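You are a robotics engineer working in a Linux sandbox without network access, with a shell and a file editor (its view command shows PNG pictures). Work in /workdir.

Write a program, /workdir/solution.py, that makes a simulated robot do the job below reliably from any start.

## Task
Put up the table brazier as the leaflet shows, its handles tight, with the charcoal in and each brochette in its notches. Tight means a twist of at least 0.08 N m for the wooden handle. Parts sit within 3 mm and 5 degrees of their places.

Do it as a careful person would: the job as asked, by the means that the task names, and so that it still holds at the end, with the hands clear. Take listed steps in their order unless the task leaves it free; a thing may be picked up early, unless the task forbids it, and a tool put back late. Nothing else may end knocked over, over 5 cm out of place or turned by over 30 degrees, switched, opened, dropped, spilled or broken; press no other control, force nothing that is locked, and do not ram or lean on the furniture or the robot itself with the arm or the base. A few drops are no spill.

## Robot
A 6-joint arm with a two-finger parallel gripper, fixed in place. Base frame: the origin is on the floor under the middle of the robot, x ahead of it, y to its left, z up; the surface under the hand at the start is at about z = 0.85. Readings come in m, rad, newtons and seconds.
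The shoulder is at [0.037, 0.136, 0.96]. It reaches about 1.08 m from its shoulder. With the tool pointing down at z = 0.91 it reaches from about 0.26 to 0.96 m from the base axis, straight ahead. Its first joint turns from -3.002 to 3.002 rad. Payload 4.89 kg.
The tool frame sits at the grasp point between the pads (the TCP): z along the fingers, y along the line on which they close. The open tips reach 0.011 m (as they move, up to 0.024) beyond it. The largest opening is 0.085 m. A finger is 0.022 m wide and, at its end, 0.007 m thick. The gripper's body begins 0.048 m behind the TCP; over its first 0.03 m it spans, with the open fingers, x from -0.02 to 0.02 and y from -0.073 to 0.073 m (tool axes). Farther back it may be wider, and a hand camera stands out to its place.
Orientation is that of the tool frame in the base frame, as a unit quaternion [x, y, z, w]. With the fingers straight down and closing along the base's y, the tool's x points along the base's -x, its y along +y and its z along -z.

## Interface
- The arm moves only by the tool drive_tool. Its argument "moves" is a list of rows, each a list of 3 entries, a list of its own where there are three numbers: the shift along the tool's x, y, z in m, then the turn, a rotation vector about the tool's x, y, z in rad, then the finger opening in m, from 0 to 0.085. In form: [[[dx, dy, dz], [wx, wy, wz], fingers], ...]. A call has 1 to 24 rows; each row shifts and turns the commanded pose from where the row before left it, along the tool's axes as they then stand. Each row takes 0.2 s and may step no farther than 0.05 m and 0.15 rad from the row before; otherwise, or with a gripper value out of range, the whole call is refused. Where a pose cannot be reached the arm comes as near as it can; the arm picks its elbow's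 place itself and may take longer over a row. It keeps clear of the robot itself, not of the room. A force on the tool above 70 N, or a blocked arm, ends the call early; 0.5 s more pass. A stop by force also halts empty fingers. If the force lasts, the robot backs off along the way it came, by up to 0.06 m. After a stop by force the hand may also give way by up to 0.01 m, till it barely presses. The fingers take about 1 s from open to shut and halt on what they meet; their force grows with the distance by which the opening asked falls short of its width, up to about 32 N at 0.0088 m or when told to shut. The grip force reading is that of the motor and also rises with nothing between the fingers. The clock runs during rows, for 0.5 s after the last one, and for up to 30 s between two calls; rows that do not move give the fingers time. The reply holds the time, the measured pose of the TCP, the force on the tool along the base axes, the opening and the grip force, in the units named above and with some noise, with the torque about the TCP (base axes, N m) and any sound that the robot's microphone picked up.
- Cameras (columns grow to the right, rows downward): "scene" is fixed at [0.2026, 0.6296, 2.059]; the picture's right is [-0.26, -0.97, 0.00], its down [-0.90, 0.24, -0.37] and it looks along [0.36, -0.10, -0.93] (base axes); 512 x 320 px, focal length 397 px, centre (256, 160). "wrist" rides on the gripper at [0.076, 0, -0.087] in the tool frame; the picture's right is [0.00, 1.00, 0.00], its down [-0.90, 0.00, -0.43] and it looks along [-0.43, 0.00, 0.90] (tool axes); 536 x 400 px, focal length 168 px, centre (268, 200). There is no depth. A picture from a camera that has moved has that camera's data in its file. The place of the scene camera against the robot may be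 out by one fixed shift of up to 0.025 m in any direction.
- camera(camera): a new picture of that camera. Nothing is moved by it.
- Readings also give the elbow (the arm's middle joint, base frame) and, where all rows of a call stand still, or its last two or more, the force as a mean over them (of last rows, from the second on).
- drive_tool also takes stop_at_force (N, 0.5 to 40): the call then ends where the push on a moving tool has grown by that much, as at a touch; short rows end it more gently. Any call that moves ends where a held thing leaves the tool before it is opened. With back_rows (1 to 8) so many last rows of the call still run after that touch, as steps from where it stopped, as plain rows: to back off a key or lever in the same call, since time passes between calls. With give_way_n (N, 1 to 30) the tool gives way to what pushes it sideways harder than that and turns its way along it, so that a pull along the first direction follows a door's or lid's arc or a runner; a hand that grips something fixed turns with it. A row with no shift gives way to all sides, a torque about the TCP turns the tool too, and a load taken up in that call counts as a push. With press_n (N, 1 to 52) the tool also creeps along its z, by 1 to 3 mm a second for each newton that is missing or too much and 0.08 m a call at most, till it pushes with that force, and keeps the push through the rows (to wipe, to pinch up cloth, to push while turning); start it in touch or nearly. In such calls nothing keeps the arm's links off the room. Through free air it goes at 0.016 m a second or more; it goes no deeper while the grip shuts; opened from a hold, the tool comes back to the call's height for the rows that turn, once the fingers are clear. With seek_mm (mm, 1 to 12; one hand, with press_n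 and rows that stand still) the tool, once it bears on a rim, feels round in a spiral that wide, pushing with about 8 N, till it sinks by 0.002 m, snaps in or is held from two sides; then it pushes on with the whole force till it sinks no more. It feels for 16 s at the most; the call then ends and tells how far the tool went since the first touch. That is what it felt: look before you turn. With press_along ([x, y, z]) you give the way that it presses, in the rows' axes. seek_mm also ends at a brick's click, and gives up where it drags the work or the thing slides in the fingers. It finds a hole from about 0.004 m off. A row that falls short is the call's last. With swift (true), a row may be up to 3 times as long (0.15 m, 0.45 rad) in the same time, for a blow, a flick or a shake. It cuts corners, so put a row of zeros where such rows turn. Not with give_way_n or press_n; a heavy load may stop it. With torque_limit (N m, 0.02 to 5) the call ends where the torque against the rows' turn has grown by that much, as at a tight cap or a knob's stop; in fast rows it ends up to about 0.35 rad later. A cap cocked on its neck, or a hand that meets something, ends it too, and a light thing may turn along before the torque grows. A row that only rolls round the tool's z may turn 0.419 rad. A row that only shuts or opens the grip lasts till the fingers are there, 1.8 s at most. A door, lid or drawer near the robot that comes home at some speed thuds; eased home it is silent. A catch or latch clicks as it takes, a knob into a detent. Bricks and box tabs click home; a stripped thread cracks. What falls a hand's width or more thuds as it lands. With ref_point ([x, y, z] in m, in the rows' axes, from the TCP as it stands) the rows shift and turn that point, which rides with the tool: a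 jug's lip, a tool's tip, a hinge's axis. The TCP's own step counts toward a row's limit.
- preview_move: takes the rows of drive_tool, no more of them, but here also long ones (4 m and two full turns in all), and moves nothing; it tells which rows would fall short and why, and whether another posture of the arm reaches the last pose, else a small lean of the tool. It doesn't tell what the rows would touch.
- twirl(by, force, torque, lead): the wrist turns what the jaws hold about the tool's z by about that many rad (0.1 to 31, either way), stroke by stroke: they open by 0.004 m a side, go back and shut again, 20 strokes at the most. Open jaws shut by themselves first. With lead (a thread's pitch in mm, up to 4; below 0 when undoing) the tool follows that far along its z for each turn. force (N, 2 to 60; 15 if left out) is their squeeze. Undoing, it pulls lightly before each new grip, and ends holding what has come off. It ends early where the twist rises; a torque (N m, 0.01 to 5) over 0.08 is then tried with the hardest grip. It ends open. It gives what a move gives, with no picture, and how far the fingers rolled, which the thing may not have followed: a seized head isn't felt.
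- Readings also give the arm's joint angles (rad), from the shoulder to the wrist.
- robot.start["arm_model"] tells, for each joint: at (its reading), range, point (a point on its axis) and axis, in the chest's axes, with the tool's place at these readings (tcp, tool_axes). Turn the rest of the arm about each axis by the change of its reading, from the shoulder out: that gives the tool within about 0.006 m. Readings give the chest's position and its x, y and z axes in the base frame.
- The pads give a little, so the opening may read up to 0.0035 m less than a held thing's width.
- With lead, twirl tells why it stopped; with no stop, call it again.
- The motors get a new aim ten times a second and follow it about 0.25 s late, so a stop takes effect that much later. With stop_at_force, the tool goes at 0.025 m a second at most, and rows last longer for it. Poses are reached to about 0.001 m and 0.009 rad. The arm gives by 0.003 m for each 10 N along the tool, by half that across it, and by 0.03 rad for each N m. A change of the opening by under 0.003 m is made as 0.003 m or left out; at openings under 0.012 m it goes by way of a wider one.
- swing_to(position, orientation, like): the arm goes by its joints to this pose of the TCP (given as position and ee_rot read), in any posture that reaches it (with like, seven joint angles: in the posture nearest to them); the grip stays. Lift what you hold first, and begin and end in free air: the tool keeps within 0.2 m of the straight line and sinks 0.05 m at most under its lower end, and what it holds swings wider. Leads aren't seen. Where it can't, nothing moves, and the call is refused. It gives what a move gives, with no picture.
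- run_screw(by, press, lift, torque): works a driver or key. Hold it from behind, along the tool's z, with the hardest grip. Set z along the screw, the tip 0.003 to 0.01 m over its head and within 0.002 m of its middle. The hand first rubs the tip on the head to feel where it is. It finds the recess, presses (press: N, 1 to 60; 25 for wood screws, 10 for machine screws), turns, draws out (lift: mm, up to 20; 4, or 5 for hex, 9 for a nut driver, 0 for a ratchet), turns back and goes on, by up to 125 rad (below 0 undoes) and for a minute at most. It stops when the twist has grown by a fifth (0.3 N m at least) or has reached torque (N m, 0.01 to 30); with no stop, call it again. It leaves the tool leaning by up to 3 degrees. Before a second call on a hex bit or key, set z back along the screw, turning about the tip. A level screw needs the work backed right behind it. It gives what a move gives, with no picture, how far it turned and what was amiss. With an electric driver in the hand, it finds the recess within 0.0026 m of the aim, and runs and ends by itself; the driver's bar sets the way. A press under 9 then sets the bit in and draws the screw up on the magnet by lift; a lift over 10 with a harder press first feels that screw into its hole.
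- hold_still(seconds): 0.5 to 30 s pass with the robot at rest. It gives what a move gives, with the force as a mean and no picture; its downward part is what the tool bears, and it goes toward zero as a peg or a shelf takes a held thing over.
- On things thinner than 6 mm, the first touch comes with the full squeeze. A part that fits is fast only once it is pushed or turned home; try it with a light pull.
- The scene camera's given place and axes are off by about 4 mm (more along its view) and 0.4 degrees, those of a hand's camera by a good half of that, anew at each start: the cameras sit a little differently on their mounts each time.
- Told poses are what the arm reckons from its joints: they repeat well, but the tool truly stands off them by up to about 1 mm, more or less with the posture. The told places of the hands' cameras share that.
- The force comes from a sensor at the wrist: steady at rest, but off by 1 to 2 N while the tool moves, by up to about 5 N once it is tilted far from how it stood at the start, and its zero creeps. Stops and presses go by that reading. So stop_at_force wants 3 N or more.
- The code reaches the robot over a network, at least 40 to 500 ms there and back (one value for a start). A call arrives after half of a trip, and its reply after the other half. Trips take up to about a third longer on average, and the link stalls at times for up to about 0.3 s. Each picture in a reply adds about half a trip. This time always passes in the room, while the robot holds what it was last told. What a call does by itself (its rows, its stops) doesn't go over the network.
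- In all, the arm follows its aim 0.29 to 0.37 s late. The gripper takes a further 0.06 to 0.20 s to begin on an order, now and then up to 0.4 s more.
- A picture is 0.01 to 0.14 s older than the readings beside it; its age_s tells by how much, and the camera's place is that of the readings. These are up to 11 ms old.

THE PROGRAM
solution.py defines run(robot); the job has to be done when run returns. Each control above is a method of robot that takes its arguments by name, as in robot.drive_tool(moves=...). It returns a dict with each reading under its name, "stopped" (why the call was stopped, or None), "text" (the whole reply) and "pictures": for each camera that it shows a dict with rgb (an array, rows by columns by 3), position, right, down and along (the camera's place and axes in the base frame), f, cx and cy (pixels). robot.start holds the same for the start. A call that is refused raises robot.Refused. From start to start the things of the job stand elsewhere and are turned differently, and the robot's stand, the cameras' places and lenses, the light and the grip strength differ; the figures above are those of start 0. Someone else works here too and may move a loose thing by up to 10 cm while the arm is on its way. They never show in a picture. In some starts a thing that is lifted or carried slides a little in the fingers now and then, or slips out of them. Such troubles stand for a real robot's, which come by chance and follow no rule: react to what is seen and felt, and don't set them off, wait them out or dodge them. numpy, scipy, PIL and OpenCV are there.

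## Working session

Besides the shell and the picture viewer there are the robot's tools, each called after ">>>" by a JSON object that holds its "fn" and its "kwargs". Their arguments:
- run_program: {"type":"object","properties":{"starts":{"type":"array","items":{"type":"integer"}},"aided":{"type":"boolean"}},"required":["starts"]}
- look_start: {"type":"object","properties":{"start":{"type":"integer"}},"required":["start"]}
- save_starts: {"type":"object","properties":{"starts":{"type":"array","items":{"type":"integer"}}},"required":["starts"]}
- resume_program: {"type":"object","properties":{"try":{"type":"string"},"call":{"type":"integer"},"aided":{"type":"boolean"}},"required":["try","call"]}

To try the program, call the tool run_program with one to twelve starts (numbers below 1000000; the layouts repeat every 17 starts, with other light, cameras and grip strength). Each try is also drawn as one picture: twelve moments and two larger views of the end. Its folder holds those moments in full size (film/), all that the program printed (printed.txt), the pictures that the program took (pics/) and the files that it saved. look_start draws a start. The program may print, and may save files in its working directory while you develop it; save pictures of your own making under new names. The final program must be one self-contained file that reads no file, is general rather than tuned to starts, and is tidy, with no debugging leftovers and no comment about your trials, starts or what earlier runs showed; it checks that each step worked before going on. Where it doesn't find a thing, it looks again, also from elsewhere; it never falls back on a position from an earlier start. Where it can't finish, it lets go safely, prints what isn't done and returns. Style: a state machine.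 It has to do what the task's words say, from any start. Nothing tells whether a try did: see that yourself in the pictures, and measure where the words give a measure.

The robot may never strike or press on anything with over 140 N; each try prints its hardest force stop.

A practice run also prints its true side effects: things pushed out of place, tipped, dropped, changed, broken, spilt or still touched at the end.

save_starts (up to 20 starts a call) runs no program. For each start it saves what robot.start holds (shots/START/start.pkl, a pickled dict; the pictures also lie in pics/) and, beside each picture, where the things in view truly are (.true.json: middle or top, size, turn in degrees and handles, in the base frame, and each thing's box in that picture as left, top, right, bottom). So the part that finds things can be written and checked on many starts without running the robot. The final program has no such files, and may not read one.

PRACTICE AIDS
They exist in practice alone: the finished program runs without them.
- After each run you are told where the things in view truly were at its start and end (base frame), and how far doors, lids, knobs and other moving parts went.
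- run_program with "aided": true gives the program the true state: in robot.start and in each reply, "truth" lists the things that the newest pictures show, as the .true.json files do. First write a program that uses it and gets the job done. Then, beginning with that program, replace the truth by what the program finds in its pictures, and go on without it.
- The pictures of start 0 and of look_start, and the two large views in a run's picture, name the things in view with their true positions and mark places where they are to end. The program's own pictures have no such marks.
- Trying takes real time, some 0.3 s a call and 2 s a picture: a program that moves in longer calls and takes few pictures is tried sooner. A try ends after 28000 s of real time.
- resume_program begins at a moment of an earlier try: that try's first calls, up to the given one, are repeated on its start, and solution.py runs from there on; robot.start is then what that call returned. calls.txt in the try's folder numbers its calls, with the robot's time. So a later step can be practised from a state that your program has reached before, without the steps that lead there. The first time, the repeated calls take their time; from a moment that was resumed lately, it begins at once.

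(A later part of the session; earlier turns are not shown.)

View /workdir/v/o.png

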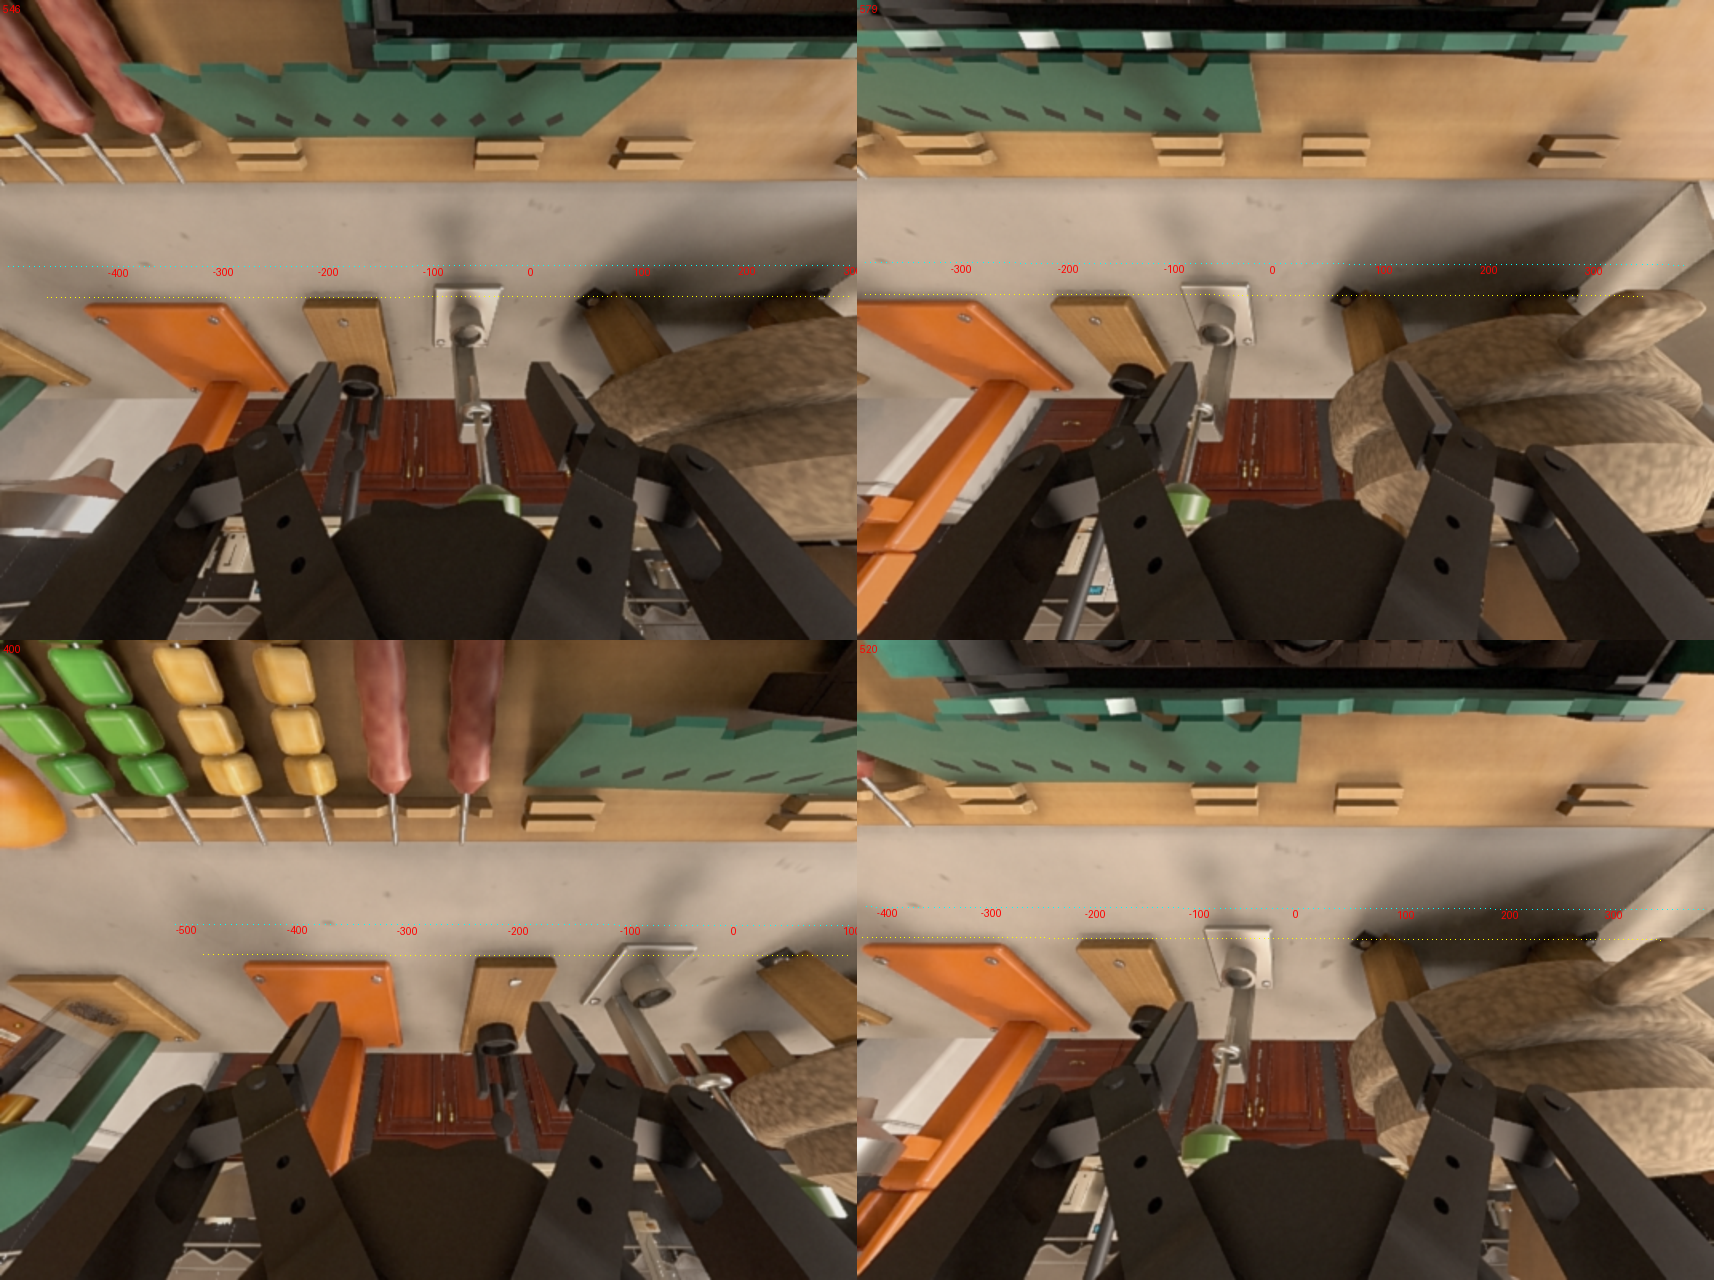

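```bash
cd /workdir && wc -l src/*.py && cat src/00_head.py src/10_shape.py src/20_models.py
```

```text
    90 src/00_head.py
   109 src/10_shape.py
   113 src/20_models.py
   134 src/30_vision.py
   223 src/40_kinds.py
    75 src/50_room.py
   154 src/55_search.py
   220 src/60_arm.py
   284 src/70_site.py
   180 src/80_plan.py
   413 src/90_job.py
  1995 total
"""Puts up the table brazier: pan, grate, charcoal, end plates, sides, handles, brochettes.

Every part has a small solid model. Its edges are fitted to pictures of the hand camera:
on the table before it is taken, in the fingers before it is set down, and in its place
afterwards. Grasps and paths are chosen against a height map of all that has been seen.
Lengths are in metres, but the solids of the models are written in millimetres.
"""
import collections
import dataclasses
import enum
import functools
import itertools
import math

import cv2
import numpy as np
from scipy.linalg import block_diag
from scipy.spatial import ConvexHull
from scipy.spatial.transform import Rotation

MM = 0.001
DEG = math.pi / 180
EX, EY, EZ = np.eye(3)
HOME = np.eye(4)


# ---------------------------------------------------------------- poses (4 x 4 matrices)

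def norm(vectors):
    return np.linalg.norm(vectors, axis=-1)


def unit(vectors):
    vectors = np.asarray(vectors, float)
    return vectors / np.maximum(norm(vectors), 1e-12)[..., None]


def pose(position=(0, 0, 0), axes=None):
    matrix = np.eye(4)
    matrix[:3, 3] = position
    if axes is not None:
        matrix[:3, :3] = axes
    return matrix


def shift(x=0.0, y=0.0, z=0.0):
    return pose((x, y, z))


def nudge(twist):
    """The pose made of a shift and a rotation vector."""
    return pose(twist[:3], cv2.Rodrigues(np.array(twist[3:], float))[0])


def turn(axis, angle):
    return nudge((0, 0, 0, *(unit(axis) * angle)))


def inverse(matrix):
    return pose(-matrix[:3, :3].T @ matrix[:3, 3], matrix[:3, :3].T)


def carry(matrix, points):
    return np.asarray(points) @ matrix[:3, :3].T + matrix[:3, 3]


def between(first, second):
    """Shift and rotation vector that lead from one pose to another, in the first one's axes."""
    step = inverse(first) @ second
    return np.r_[step[:3, 3], Rotation.from_matrix(step[:3, :3]).as_rotvec()]


def blend(first, second, share):
    return first @ nudge(share * between(first, second))


def raised(matrix, height):
    return shift(z=height) @ matrix


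def angle_between(first, second):
    return math.acos(np.clip(unit(first) @ unit(second), -1, 1))


def spins(count):
    """Evenly spread turns about z."""
    return [turn(EZ, 2 * math.pi * k / count) for k in range(count)]


DOWNWARD = turn(EY, math.pi)


# ---------------------------------------------------------------- solid models

def box(xs, ys, zs):
    """Corner points of a box given by its ranges in millimetres."""
    return np.array(list(itertools.product(xs, ys, zs)), float) * MM


def lathe(profile, centre=(0, 0), sides=24):
    """Points of a convex body of revolution about z; profile holds (radius, z) in millimetres."""
    angles = np.arange(sides) * 2 * math.pi / sides
    return np.array([(centre[0] + r * math.cos(a), centre[1] + r * math.sin(a), z)
                     for r, z in profile for a in angles]) * MM


def hull(*solids):
    return np.vstack(solids)


def mirrored(solids, xs=(1, -1), ys=(1, -1)):
    return [points * (sx, sy, 1) for sx in xs for sy in ys for points in solids]


class Shape:
    """A rigid thing made of convex solids; marks are closed lines on it, each with its normal."""

    def __init__(self, solids, marks=()):
        self.solids = list(solids)
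        self.marks = list(marks)
        self.hulls = [ConvexHull(points) for points in self.solids]
        self.planes = [np.unique(solid.equations.round(7), axis=0) for solid in self.hulls]
        self.bounds = [(points.mean(0), norm(points - points.mean(0)).max()) for points in self.solids]
        self.corners = np.vstack(self.solids)
        self.middle = (self.corners.min(0) + self.corners.max(0)) / 2
        self.radius = norm(self.corners - self.middle).max()

    def edges(self):
        """Points along all edges: place, direction, the normals of both faces, and if it is sharp."""
        lines = []
        for points, solid in zip(self.solids, self.hulls):
            for face, neighbours in enumerate(solid.neighbors):
                for k, other in enumerate(neighbours):
                    one, two = solid.equations[face, :3], solid.equations[other, :3]
                    if other > face and one @ two < 0.9999:
                        lines.append((*points[np.delete(solid.simplices[face], k)], one, two, one @ two < 0.8))
        for line, normal in self.marks:
            lines += [(a, b, normal, normal, True) for a, b in zip(line, np.roll(line, -1, axis=0))]
        rows = []
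        for a, b, one, two, sharp in lines:
            count = round(norm(b - a) / (2 * MM) + 0.2)
            rows += [(*(a + (i + 0.5) / count * (b - a)), *unit(b - a), *one, *two, sharp) for i in range(count)]
        rows = np.array(rows)
        points, one, two = rows[:, :3], rows[:, 6:9], rows[:, 9:12]
        sunk = points - 0.05 * MM * unit(one + two)
        rows = rows[(self.depth(sunk + 0.15 * MM * one) < 0) & (self.depth(sunk + 0.15 * MM * two) < 0)]
        return rows[:, :3], rows[:, 3:6], rows[:, 6:9], rows[:, 9:12], rows[:, 12] > 0

    def skin(self):
        """Points spread over the surface, the closer the smaller a solid is."""
        found = []
        for points, solid, (_, radius) in zip(self.solids, self.hulls, self.bounds):
            spacing = np.clip(radius / 4, 4 * MM, 9 * MM)
            spread = [points]
            for a, b, c in points[solid.simplices]:
                n = math.ceil(max(norm(b - a), norm(c - a), norm(c - b)) / spacing * 1.5)
                spread.append([a + (b - a) * i / n + (c - a) * j / n for i in range(n + 1) for j in range(n + 1 - i)])
            spread = np.vstack(spread)
            first = np.unique(np.floor(spread / spacing), axis=0, return_index=True)[1]
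            found.append(spread[np.union1d(first, np.arange(len(points)))])
        found = np.vstack(found)
        return found[self.depth(found) < 0.5 * MM]

    def depth(self, points):
        """How deep the points lie in the thing; below zero, about how far they are from it."""
        return np.max([-(points @ p[:, :3].T + p[:, 3]).max(1) for p in self.planes], axis=0)

    def hides(self, eye, points, margin=-0.05 * MM):
        """Which of the points the thing, grown by the margin, hides from the eye."""
        rays = points - eye
        ways = unit(rays)
        hidden = np.zeros(len(points), bool)

        def passing(middle, radius):
            offset = middle - eye
            return offset @ offset - (ways @ offset) ** 2 < (radius + 2 * max(margin, 0)) ** 2

        if not passing(self.middle, self.radius).any():
            return hidden
        for planes, bound in zip(self.planes, self.bounds):
            near = np.flatnonzero(passing(*bound) & ~hidden)
            if len(near):
                slope = rays[near] @ planes[:, :3].T
                slope[np.abs(slope) < 1e-12] = 1e-12
                at = (margin - planes[:, :3] @ eye - planes[:, 3]) / slope
                enter, leave = np.where(slope < 0, at, 0).max(1), np.where(slope > 0, at, 1).min(1)
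                hidden[near] = np.maximum(enter, 0) < np.minimum(leave, 1)
        return hidden

    def shown(self, eye):
        """The edge points that show from the eye, their directions, and which of them are outline."""
        points, ways, one, two, sharp = self.edges
        first, second = (one * (eye - points)).sum(1) > 0, (two * (eye - points)).sum(1) > 0
        outline = first != second
        index = np.flatnonzero(outline | (first & second & sharp))
        index = index[~self.hides(eye, points[index])]
        return points[index], ways[index], outline[index]


# ---------------------------------------------------------------- the hand

WIDE_OPEN = 0.085
PAD_HALF_WIDTH = 11 * MM
CAMERA_MOUNT = pose((0.076, 0, -0.088), [(0, -0.9022, -0.4313), (1, 0, 0), (0, -0.4313, 0.9022)])


def fingertip(opening):
    """How far the tips reach beyond the TCP; the fingers swing on links as they open."""
    link = 57.15 * MM
    return 24.3 * MM - link + math.sqrt(link ** 2 - (opening / 2 - 5.5 * MM) ** 2)


@functools.cache
def hand_shape(millimetres, whole):
    y, tip = millimetres / 2, fingertip(millimetres * MM) / MM
    finger = [box((-11, 11), (y, y + 7.5), (tip - 37.5, tip)),
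              hull(box((-11, 11), (y + 2, y + 9), (tip - 17,)), box((-14, 14), (y + 1, y + 18), (tip - 36, tip - 48))),
              hull(box((-20, 20), (y + 1, y + 14), (tip - 39, tip - 50)), box((-20, 20), (7, 19), (-72, -84))),
              hull(box((-14.5, 14.5), (y + 1, y + 22), (tip - 40,)), box((-14.5, 14.5), (y + 31,), (tip - 48, tip - 54)),
                   box((-14.5, 14.5), (8, 72), (-64, -80)))]
    solids = mirrored(finger, xs=(1,)) + [box((-22, 22), (-40, 40), (-85, -48))]
    if whole:
        solids += [lathe([(42, -82), (42, -200)], sides=12), box((-62, -30), (-22, 22), (-122, -84)),
                   box((62, 102), (-15, 15), (-122, -80))]
    return Shape(solids)


def hand(opening, whole=True):
    """The gripper at this opening: whole, or only as much of it as its own camera sees."""
    return hand_shape(round(float(np.clip(opening, 0, WIDE_OPEN)) / MM), whole)


# ---------------------------------------------------------------- the board and what stands round it

TABLE_HEIGHT = 0.85
BOARD_THICKNESS = 12 * MM
BOARD = Shape([box((-120, 120), (-469, 469), (-12, 0))])
FITTINGS = Shape([box((x - 2, x + 2), (-460, -238), (0, 23)) for x in (-5, 96)]
                 + mirrored([box((-92, -44), (200, 216), (0, 11)), box((93, 108), (167, 215), (0, 11)),
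                             box((93, 108), (25, 73), (0, 11))], xs=(1,)))
LEAFLET = hull(box((122, 450), (314, 756), (-12,)), box((269, 450), (314, 756), (256,)))
MILL = [lathe([(150, -12), (150, 230)], (330, 200)), box((142, 200), (175, 220), (-12, 103))]
CLUTTER = Shape([LEAFLET, *MILL, box((200, 450), (-900, 20), (-12, 450)), box((250, 450), (0, 320), (-12, 380)),
                 box((-60, 200), (-900, -488), (-12, 70)), box((-120, 200), (-900, -650), (-12, 260)),
                 box((-450, 200), (730, 900), (-12, 100))])


# ---------------------------------------------------------------- the brazier's parts

FRAME_HEIGHT = 30 * MM
POST = [box((46.2, 55.8), (111.1, 120.4), (0, 42)), box((44.7, 55.8), (109.3, 120.4), (-30, -3)),
        box((54.5, 55.8), (101.1, 111.1), (0, 42)), box((44.5, 46.3), (101.1, 111.1), (0, 42)),
        box((36, 46.2), (119.5, 120.4), (0, 42)), box((36, 46.2), (109.5, 111.6), (0, 42))]
STUD = [box((-16, 16), (120.4, 175.5), (-3, 0)), lathe([(3.2, 0), (3.2, 14)], (0, 160), 12)]
FRAME = Shape([box((-55.8, 55.8), (-120.4, 120.4), (-3, 0))] + mirrored(POST) + mirrored(STUD, xs=(1,)))

PAN = Shape([box((-105, 105), (-42.5, 42.5), (0, 3))]
            + mirrored([box((-105, 105), (39.5, 42.5), (3, 16))], xs=(1,))
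            + mirrored([box((102, 105), (-39.5, 39.5), (3, 16))], ys=(1,)))

RINGS = [(x, y) for y in (-23.5, 23.5) for x in (-68, 0, 68)]
GRATE = Shape([box((-105, 105), (-42.5, 42.5), (0, 4)), box((-20, 20), (-2, 2), (4, 22))]
              + [lathe([(18.5, 4), (18.5, 8.5)], centre) for centre in RINGS],
              [(lathe([(15.5, 8.5)], centre, 32), EZ) for centre in RINGS])

BRIQUETTE = Shape([lathe([(12.6, -10.5), (14, -8.7), (14, 8.7), (12.6, 10.5)])])

HANDLE = Shape([lathe([(11, -26), (11, -10)]), lathe([(11, -10), (15, -2), (15, 17.3), (12.5, 20)])],
               [(lathe([(4.5, -26)], sides=12), -EZ)])

SKEWER = [lathe([(4.4, -113.3), (6.1, -108), (6.1, -65), (4.2, -60.3)], sides=16),
          lathe([(2, -60.3), (2, -42)], sides=8), lathe([(1.4, 42), (1.4, 63), (0.6, 68)], sides=8)]
SAUSAGE = Shape(SKEWER + [lathe([(3.5, -42), (10.2, -34.5), (10.2, 34.5), (3.5, 42)], sides=12)])
CUBES = Shape(SKEWER + [lathe([(8, -42.3), (10.5, -39.5), (10.5, 39.5), (8, 42.3)], sides=12)])

NOTCHES = (-85, -51, -17, 17, 51, 85)


def diamonds(count, pitch):
    corners = np.array([(-5, 1.5, 22), (0, 1.5, 30), (5, 1.5, 22), (0, 1.5, 14)])
    return [((corners * (1, side, 1) + ((k - (count - 1) / 2) * pitch, 0, 0)) * MM, side * EY)
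            for k in range(count) for side in (1, -1)]


def teeth():
    def flanks(half_gap):
        return zip([-109.5] + [x + half_gap for x in NOTCHES], [x - half_gap for x in NOTCHES] + [109.5])

    return [hull(box(foot, (-1.5, 1.5), (53.5,)), box(top, (-1.5, 1.5), (60,)))
            for foot, top in zip(flanks(2.7), flanks(8))]


END_PLATE = Shape([box((-44.5, 44.5), (-1.5, 1.5), (0, 60))], diamonds(3, 20))
SIDE = Shape([box((-109.5, 109.5), (-1.5, 1.5), (0, 53.5))] + teeth(), diamonds(9, 21))


class Thing:
    """A shape at a pose in the base frame."""

    def __init__(self, shape, at):
        self.shape = shape
        self.pose = at

    @property
    def middle(self):
        return carry(self.pose, self.shape.middle)

    def hides(self, eye, points, margin):
        back = inverse(self.pose)
        return self.shape.hides(carry(back, eye), carry(back, points), margin)
```

```bash
cd /workdir && cat src/30_vision.py src/40_kinds.py
```

```text
# ---------------------------------------------------------------- pictures and edge fits

class View:
    """A picture with its camera's pose, and the hand as it stood in it."""

    def __init__(self, picture, correction=HOME, gripper=None):
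        axes = Rotation.from_matrix(np.array([picture[k] for k in ("right", "down", "along")]).T).as_matrix()
        self.told = pose(picture["position"], axes)
        self.camera = self.told @ correction
        self.gripper = gripper
        self.focal = picture["f"]
        self.centre = np.array([picture["cx"], picture["cy"]]) - 0.5
        self.image = cv2.GaussianBlur(np.asarray(picture["rgb"], np.float32), (0, 0), 0.6)
        self.size = np.array(self.image.shape[1::-1])
        self.grain = np.percentile(norm(self.image[:, 1:] - self.image[:, :-1]), 40)

    @property
    def eye(self):
        return self.camera[:3, 3]

    def pixels(self, points):
        """Where points of the base frame show, and which of them lie in the picture."""
        local = carry(inverse(self.camera), points)
        spots = local[..., :2] / np.maximum(local[..., 2:], 1e-6) * self.focal + self.centre
        return spots, ((spots > 3) & (spots < self.size - 4)).all(-1)

    def sample(self, image, spots, method=cv2.INTER_LINEAR):
        return cv2.remap(image, spots.astype(np.float32), None, method, borderMode=cv2.BORDER_REPLICATE)

    def sees(self, points, others=()):
        """Which points lie in the picture, hidden neither by the hand nor by the other things."""
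        free = self.pixels(points)[1]
        blockers = [(thing, 0.3 * MM) for thing in others] + [(self.gripper, 0.8 * MM)] * bool(self.gripper)
        for thing, margin in blockers:
            if free.any():
                free[free] = ~thing.hides(self.eye, points[free], margin)
        return free

    def strength(self, contrast):
        """A contrast across an edge on a scale from 0 (grain) to 1 (plain edge)."""
        return np.clip((contrast - self.grain) / (12 + 2 * self.grain), 0, 1)

    def nearest_edges(self, spots, normals, reach):
        """How far along each normal the likeliest edge lies, in pixels, and how strong it is."""
        steps = np.arange(-reach - 1, reach + 1.01, 0.5)
        lines = spots[:, None] + steps[:, None] * normals[:, None]
        aside = normals[:, None, ::-1] * (-1, 1)
        profile = sum(self.sample(self.image, lines + k * aside, cv2.INTER_CUBIC) for k in (-1, 0, 1)) / 3
        slope = norm(profile[:, 2:] - profile[:, :-2])
        before, here, after = slope[:, :-2], slope[:, 1:-1], slope[:, 2:]
        merit = np.sqrt(here) * (here >= before) * (here >= after) * np.exp(-(steps[2:-2] / reach) ** 2)
        best = np.arange(len(spots)), merit.argmax(1)
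        bend = np.minimum(before[best] - 2 * here[best] + after[best], -1e-6)
        offsets = steps[2:-2][best[1]] + np.clip(0.25 * (before[best] - after[best]) / bend, -0.5, 0.5)
        return offsets, self.strength(here[best]) * (merit[best] > 0)


class Tracing:
    """The edges of a shape that show in one view, to be laid over the picture."""

    def __init__(self, shape, at, view, others):
        self.view = view
        points, ways, outline = shape.shown(carry(inverse(at), view.eye))
        free = view.sees(carry(at, points), others)
        self.points, self.ways, self.outline = points[free], ways[free], outline[free]
        self.share = free.mean() if len(free) else 0.0

    def compare(self, at, reach):
        """Offsets to the picture's edges, their weights, and how the offsets change with the points."""
        view = self.view
        relative = inverse(view.camera) @ at
        local = carry(relative, self.points)
        depth = np.maximum(local[:, 2:], 0.01)
        ways = self.ways @ relative[:3, :3].T
        along = (ways[:, :2] - local[:, :2] * ways[:, 2:] / depth) * view.focal / depth
        normals = unit(along)[:, ::-1] * (-1, 1)
        offsets, strengths = view.nearest_edges(local[:, :2] / depth * view.focal + view.centre, normals, reach)
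        lengths = np.minimum(norm(along) * 2 * MM, 2.5)
        pull = np.c_[normals, -(normals * local[:, :2]).sum(1) / depth[:, 0]] * view.focal / depth
        return offsets, strengths, lengths, pull, local, relative

    def support(self, at):
        """How much of the traced edges the picture bears out, and how long they are in pixels."""
        offsets, strengths, lengths = self.compare(at, 2)[:3]
        weights = lengths * np.where(self.outline, 1, 0.3)
        return weights @ (strengths * np.exp(-(offsets / 1.1) ** 2)) / weights.sum(), weights.sum()


def tracings(shape, at, views, others):
    traced = [Tracing(shape, at, view, others) for view in views]
    return [tracing for tracing in traced if len(tracing.points) >= 8]


def support(shape, at, views, others=()):
    """The share of a shape's edges that the views bear out."""
    results = np.array([tracing.support(at) for tracing in tracings(shape, at, views, others)]).reshape(-1, 2)
    return results[:, 0] @ results[:, 1] / (results[:, 1].sum() + 10)


def belief(shifts, turns, about=HOME):
    """How firmly a pose is held to its prior, from standard deviations in millimetres and degrees
    along the axes of a pivot, which is given in the pose's own axes."""
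    axes = about[:3, :3].T
    at_pivot = np.block([[axes, axes @ np.cross(np.eye(3), about[:3, 3]).T], [np.zeros((3, 3)), axes]])
    scaled = at_pivot / np.r_[np.broadcast_to(shifts, 3) * MM, np.broadcast_to(turns, 3) * DEG][:, None]
    return scaled.T @ scaled


def fit(shape, start, views, others, firmness, reaches=(5, 3, 2, 1.5), prior=None, recalibrate=False):
    """The pose near the start that lays the shape's edges on those of the views.

    With recalibrate, the camera's place on its mount is fitted too and the views are corrected.
    """
    at, prior = start, start if prior is None else prior
    stiffness = block_diag(firmness, belief(4, 0.5) if recalibrate else belief(1e-3, 1e-4))
    for reach in reaches:
        traced = tracings(shape, at, views, others)
        for _ in range(3 if traced else 0):
            remount = between(views[0].told, views[0].camera) * recalibrate
            matrix, vector = stiffness, -stiffness @ np.r_[between(prior, at), remount]
            for tracing in traced:
                offsets, strengths, lengths, pull, local, relative = tracing.compare(at, reach)
                own = pull @ relative[:3, :3]
                rows = np.c_[own, np.cross(tracing.points, own), -pull, -np.cross(local, pull)]
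                weights = strengths * lengths * np.where(tracing.outline, 0.3, 0.15) / (1 + (offsets / (0.35 * reach)) ** 2)
                matrix = matrix + rows.T @ (rows * weights[:, None])
                vector = vector + rows.T @ (weights * offsets)
            step = np.linalg.solve(matrix, vector)
            at = at @ nudge(step[:6])
            for view in views if recalibrate else ():
                view.camera = view.camera @ nudge(step[6:])
    return at


# ---------------------------------------------------------------- kinds of parts

# Colours as ranges of log(red / green), log(blue / green) and log(green), each less that of the table.
ANY = (-9, 9)
STEEL = ((-0.15, 0.08), (-0.07, 0.22), ANY)
SOOT = ((-0.08, 0.08), (-0.07, 0.14), (-9, -0.5))
RUST = ((0.13, 0.34), (-0.3, 0.02), (-9, -0.45))
ENAMEL = ((-9, -0.06), (-0.45, 0.05), ANY)
WOOD = ((0.17, 0.37), (-0.55, -0.22), ANY)
MINCE = ((0.35, 9), (-0.2, 0.05), ANY)
POULTRY = ((0.0, 0.37), (-9, -0.43), (-0.55, 9))
PEPPER = ((-9, -0.22), (-9, -0.33), ANY)

LYING = turn(EY, 90 * DEG)
TOP_TO_ROBOT = turn(EY, -90 * DEG)
ALONGSIDE = turn(EZ, 90 * DEG)
FLAT = turn(EX, 90 * DEG)
UPENDED = shift(z=60 * MM) @ DOWNWARD  # of a plate

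# The tool's pose against the part when it holds it, and when it has come up to it. These differ
# only where the part is pinched askew and tips up as it is lifted; tip is then that turn.
Grasp = collections.namedtuple("Grasp", "tool reach width cost tip")


@dataclasses.dataclass(eq=False)
class Kind:
    """What is known about one kind of part."""

    name: str
    count: int
    shape: Shape
    paint: list                 # points in it, each lot with the colour that shows there
    attitudes: list             # ways in which it may be found lying or standing
    awry: list                  # and ways in which it may lean on other things
    twins: list                 # turns that leave it looking the same
    grasps: list
    homes: tuple = ()           # its holders on the board
    rivals: tuple = ()          # small moves that a fit to its edges may fail to make
    rests: tuple = ()           # lists of places to set it down for a new grip, the handiest list first
    spills: tuple = ()          # more such lists, of places where it is only left to fall flat
    round: bool = False
    credit: float = 1.0         # how much a match of its edges means; long straight ones match by chance
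    squeeze: float = WIDE_OPEN  # by how much less than its width the fingers are asked to open
    snag: float = 11 * MM       # stopped this far above its seat, it has caught on something
    leeway: float = 2.4 * MM    # how far off its seat it may be left


def attitudes(rest, period=0, step=1):
    return [turn(EZ, yaw * DEG) @ rest for yaw in np.arange(0, max(period, step), step)]


def tilted(rest, step, pitches, rolls=(0,)):
    return [at for pitch, roll in itertools.product(pitches, rolls)
            for at in attitudes(turn(EY, pitch * DEG) @ turn(EX, roll * DEG) @ rest, 360, step)]


def pinches(bite, width, leans, cost=0.0):
    """Grasps whose lowest fingertip corner stands at the bite's origin. The fingers come down the bite's
    z and close along its y; they lean about that line, with the camera on either side."""
    tip = fingertip(width)
    for lean in leans:
        for side, half_turn in itertools.product((1, -1) if lean else (1,), spins(2)):
            angle = side * lean * DEG
            corner = carry(turn(EY, angle), (-side * PAD_HALF_WIDTH, 0, 0))
            tool = shift(-corner[0] * 0.7 * min(lean / 30, 1), 0, -corner[2]) @ turn(EY, angle) @ shift(z=-tip)
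            yield Grasp(bite @ tool @ half_turn, bite @ tool @ half_turn, width, cost + lean / 30, None)


def spot(x, y, z, yaw=0):
    """A pose from millimetres and degrees."""
    return shift(x * MM, y * MM, z * MM) @ turn(EZ, yaw * DEG)


def from_above(x, y, z):
    return spot(x, y, z) @ DOWNWARD


def from_side(z, depth):
    """A bite square to the axis of a round part, reaching past that axis by the depth."""
    return shift(z=z * MM) @ inverse(LYING) @ from_above(0, 0, -depth)


def on_table(shape, attitude, gap=0.0):
    """Places on the table in front of the board."""
    height = gap - BOARD_THICKNESS - carry(attitude, shape.corners)[:, 2].min()
    return [shift(x * MM, y * MM, height) @ attitude for x in range(-290, -160, 40) for y in range(-440, 441, 40)]


def pan_grasps():
    for x in (0, -20, 20, -40, 40):
        yield from pinches(from_above(x, 41, 5.5), 3 * MM, (0, 10, 20, 30, 40), abs(x) / 40)
    for y in (0, -20, 20):
        yield from pinches(from_above(103.5, y, 5.5) @ turn(EZ, 90 * DEG), 3 * MM, (0, 15, 30, 40), 3 + abs(y) / 40)


def grate_grasps():
    yield from pinches(from_above(0, 0, 10.5), 4 * MM, (0, 10, 20, 30, 40))


def briquette_grasps():
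    yield from pinches(from_above(0, 0, -3.5), 28 * MM, (0, 10, 20, 32, 45, 58))
    yield from pinches(from_above(0, 0, 2.5), 28 * MM, (0, 15), 2.5)
    yield from pinches(from_above(0, 0, -7), 28 * MM, (35, 45, 55), 2)
    for z, (depth, cost) in itertools.product((0, 5), ((6, 1), (3, 2.5))):
        yield from pinches(from_side(z, depth), 28 * MM, (0, 8, 15, 22, 30), cost + z / 4)
    for depth, cost in ((6, 2), (0, 2.5), (-4, 3.5)):
        yield from pinches(from_side(0, depth) @ ALONGSIDE, 21 * MM, (0, 15, 30, 45), cost)
    for yaw, width in ((10, 30.5), (22, 32.5), (35, 33), (50, 32.5), (62, 30.5)):
        for side in (1, -1):
            yield from pinches(from_side(0, 8) @ turn(EZ, side * yaw * DEG), width * MM, (0, 11, 22, 34, 46), 5)


def plate_grasps(offsets):
    """By the faces if it stands or leans. A plate that lies about flat is taken by its edges, or, if its
    top edge juts out over that of the board, scooped up with one finger under it."""
    for x in offsets:
        cost, lying = abs(x) / 30, shift(x * MM, 0, 30 * MM) @ inverse(FLAT)
        yield from pinches(from_above(x, 0, 42), 3 * MM, (0, 10, 20, 30, 40), cost)
        yield from pinches(from_above(x, 0, 50), 3 * MM, (0, 20), cost + 4)
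        yield from pinches(UPENDED @ from_above(x, 0, 48), 3 * MM, (0, 20), cost)
        for roll, depth in itertools.product(np.array((0, -5, 5, -10, 10, -16, 16)) * DEG, (2.2, 1.1, 0)):
            bite = lying @ turn(EX, roll) @ from_above(0, 0, -depth - 30 * abs(math.sin(roll)))
            width = round(60 * math.cos(roll) + 3 * abs(math.sin(roll))) * MM
            yield from pinches(bite, width, (0,), cost + 12 * abs(roll) + 2 * (2.2 - depth))
    top, tip = np.array([0, 0, 60 * MM]), turn(EX, -35 * DEG)
    for grasp in pinches(from_above(0, 0, 52.5), 3 * MM, (0,)):
        reach = pose(top - carry(tip, top) + carry(tip, 6.1 * MM * EY) - 1 * MM * EZ) @ tip @ grasp.tool
        yield Grasp(grasp.tool, reach, 3 * MM, 0, tip)


def handle_grasps():
    yield from pinches(from_above(0, 0, -2), 30 * MM, (0, 3, 6, 35, 45, 55))
    yield from pinches(DOWNWARD @ from_above(0, 0, -15), 30 * MM, (35, 45, 55), 2)
    for z, (depth, cost) in itertools.product((6, 12, 18, 0, -4), ((7, 1), (4, 2), (2.2, 4))):
        yield from pinches(from_side(z, depth), 30 * MM, (0, 15, 30), cost + abs(z - 6) / 6)
    for depth, cost in ((7, 3), (1.5, 3.5)):
        yield from pinches(from_side(-3, depth) @ ALONGSIDE, 46 * MM, (0, 15, 30), cost)


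def brochette_grasps():
    for z, cost in ((-75, 0), (-86, 0.3), (-98, 0.8)):
        for depth, extra in ((7.5, 0), (4, 0.7)):
            yield from pinches(from_side(z, depth), 12 * MM, (0, 15, 30), cost + extra)


def brochette_kind(name, shape, colour):
    paint = [(box((0,), (0,), range(-34, 35, 17)), colour), (box((0,), (0,), (-104, -86, -68)), WOOD)]
    rack = tuple(spot(45.5, -252 - 39 * k, 16) @ LYING for k in range(6))
    rivals = [turn(spin[:3, 0], 9 * DEG) for spin in spins(4)] + [shift(z=z * MM) for z in (-12, 12)]
    return Kind(name, 2, shape, paint, attitudes(LYING, 360, 3), tilted(LYING, 4, range(-60, 61, 10)), spins(24),
                list(brochette_grasps()), homes=rack, rivals=tuple(rivals), rests=(on_table(shape, LYING),),
                round=True, squeeze=4 * MM, leeway=1.8 * MM)


def plate_kind(name, shape, holders, offsets):
    end = shape.corners[:, 0].max() / MM
    paint = [(box(xs, (0,), (10, 36, 48)), ENAMEL) for xs in ((-end / 2, -10, 10, end / 2), (8 - end,), (end - 8,))]
    standing_or_flat = attitudes(HOME, 180, 3) + attitudes(FLAT, 360, 4)
    awry = tilted(HOME, 660 // end, np.arange(-3, 4) * min(900 / end, 14), (15, 35, 55, 72, 90))
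    rivals = [shift(x * MM) for x in (-38, -19, 19, 38)] + [turn(EX, lean * DEG) for lean in (-3.5, 3.5)] + [UPENDED]
    jutting = [spot(-78, y, 1.5, -90) @ FLAT for y in range(-400, 401, 40)]
    spills = [on_table(shape, ALONGSIDE @ turn(EX, roll * DEG), 3 * MM) for roll in (90, 78, 102, 45, -45, 135, -135)]
    return Kind(name, 2, shape, paint, standing_or_flat, awry, spins(2), list(plate_grasps(offsets)), homes=tuple(holders),
                rivals=tuple(rivals), rests=(jutting,), spills=tuple(spills), credit=0.8, squeeze=6 * MM)


TRAY_AWRY = tilted(HOME, 5, (0, 8, 16), (-20, 0, 20))
ASH_PAN = Kind("ash pan", 1, PAN, [(box((-85, -40, 0, 40, 85), (-25, 25), (3,)), STEEL)],
               attitudes(HOME, 180, 3), TRAY_AWRY, spins(2), list(pan_grasps()),
               rivals=tuple(pose(3 * MM * spin[:3, 0]) for spin in spins(4)), rests=(on_table(PAN, ALONGSIDE),),
               leeway=1.5 * MM)
FIRE_GRATE = Kind("grate", 1, GRATE, [(box((-100, -68, -34, 0, 34, 68, 100), (-39, 0, 39), (4,)), RUST)],
                  attitudes(HOME, 180, 3), TRAY_AWRY, spins(2), list(grate_grasps()),
                  rests=(on_table(GRATE, ALONGSIDE),), leeway=1.2 * MM)
CHARCOAL = Kind("briquette", 6, BRIQUETTE, [(box((-6, 6), (-6, 6), (-4, 4)), SOOT)],
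                attitudes(HOME) + attitudes(LYING, 180, 15), tilted(HOME, 20, (0, 30, 60, 90)),
                spins(24) + [spin @ DOWNWARD for spin in spins(24)], list(briquette_grasps()),
                rests=(on_table(BRIQUETTE, HOME), on_table(BRIQUETTE, TOP_TO_ROBOT)),
                round=True, squeeze=4.5 * MM, snag=2.2 * MM)
END = plate_kind("end plate", END_PLATE, [spot(-68, y, 0) for y in (-208, 208)], (0, -15, 15))
NOTCHED_SIDE = plate_kind("notched side", SIDE, [spot(100.5, y, 0, 90) for y in (-120, 120)], (0, -34, 34, -68, 68))
KNOB = Kind("handle", 2, HANDLE, [(box((-5, 5), (-5, 5), (-18, 12)), WOOD)],
            [HOME, DOWNWARD] + attitudes(LYING, 360, 12), tilted(LYING, 15, (-90, -55, -25, 0, 25, 55, 90)),
            spins(24), list(handle_grasps()), rests=(on_table(HANDLE, HOME), on_table(HANDLE, TOP_TO_ROBOT)), round=True)
KEFTA = brochette_kind("kefta brochette", SAUSAGE, MINCE)
CHICKEN = brochette_kind("chicken brochette", CUBES, POULTRY)
PEPPERS = brochette_kind("pepper brochette", CUBES, PEPPER)
BROCHETTES = (KEFTA, PEPPERS, CHICKEN)
KINDS = (NOTCHED_SIDE, END, *BROCHETTES, FIRE_GRATE, ASH_PAN, CHARCOAL, KNOB)

# The leaflet's steps: a kind of part and its seat in the frame's axes.
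Step = collections.namedtuple("Step", "kind seat")
STEPS = ([Step(ASH_PAN, spot(0, 0, 0, 90)), Step(FIRE_GRATE, spot(0, 0, 16, 90))]
         + [Step(CHARCOAL, spot(-y, x, 30.5)) for x, y in RINGS]
         + [Step(END, spot(0, y, 0)) for y in (115.5, -115.5)]
         + [Step(NOTCHED_SIDE, spot(x, 0, 0, 90)) for x in (50.5, -50.5)]
         + [Step(KNOB, spot(0, y, 26)) for y in (160, -160)]
         + [Step(kind, spot(0, y, 55.3) @ LYING)
            for kind, y in zip((KEFTA, CHICKEN, PEPPERS, PEPPERS, CHICKEN, KEFTA), NOTCHES)])
FIRST_BROCHETTE = len(STEPS) - len(NOTCHES)


class Part(Thing):
    """A loose part; step is the number of the step that it has been set in place for, if any."""

    def __init__(self, kind, at):
        super().__init__(kind.shape, at)
        self.kind = kind
        self.step = None
        self.setbacks = 0

    def tilt(self, place):
        """The angle between the part's axis and that of a place."""
        return min(angle_between((self.pose @ twin)[:3, 2], place[:3, 2]) for twin in self.kind.twins)

    def misfit(self, place):
        """By how far and by what angle the part is off a place, whichever way round it may sit."""
        distance = norm(self.middle - carry(place, self.shape.middle))
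        if self.kind.round:
            return distance, self.tilt(place)
        return distance, min(norm(between(self.pose @ twin, place)[3:]) for twin in self.kind.twins)
```

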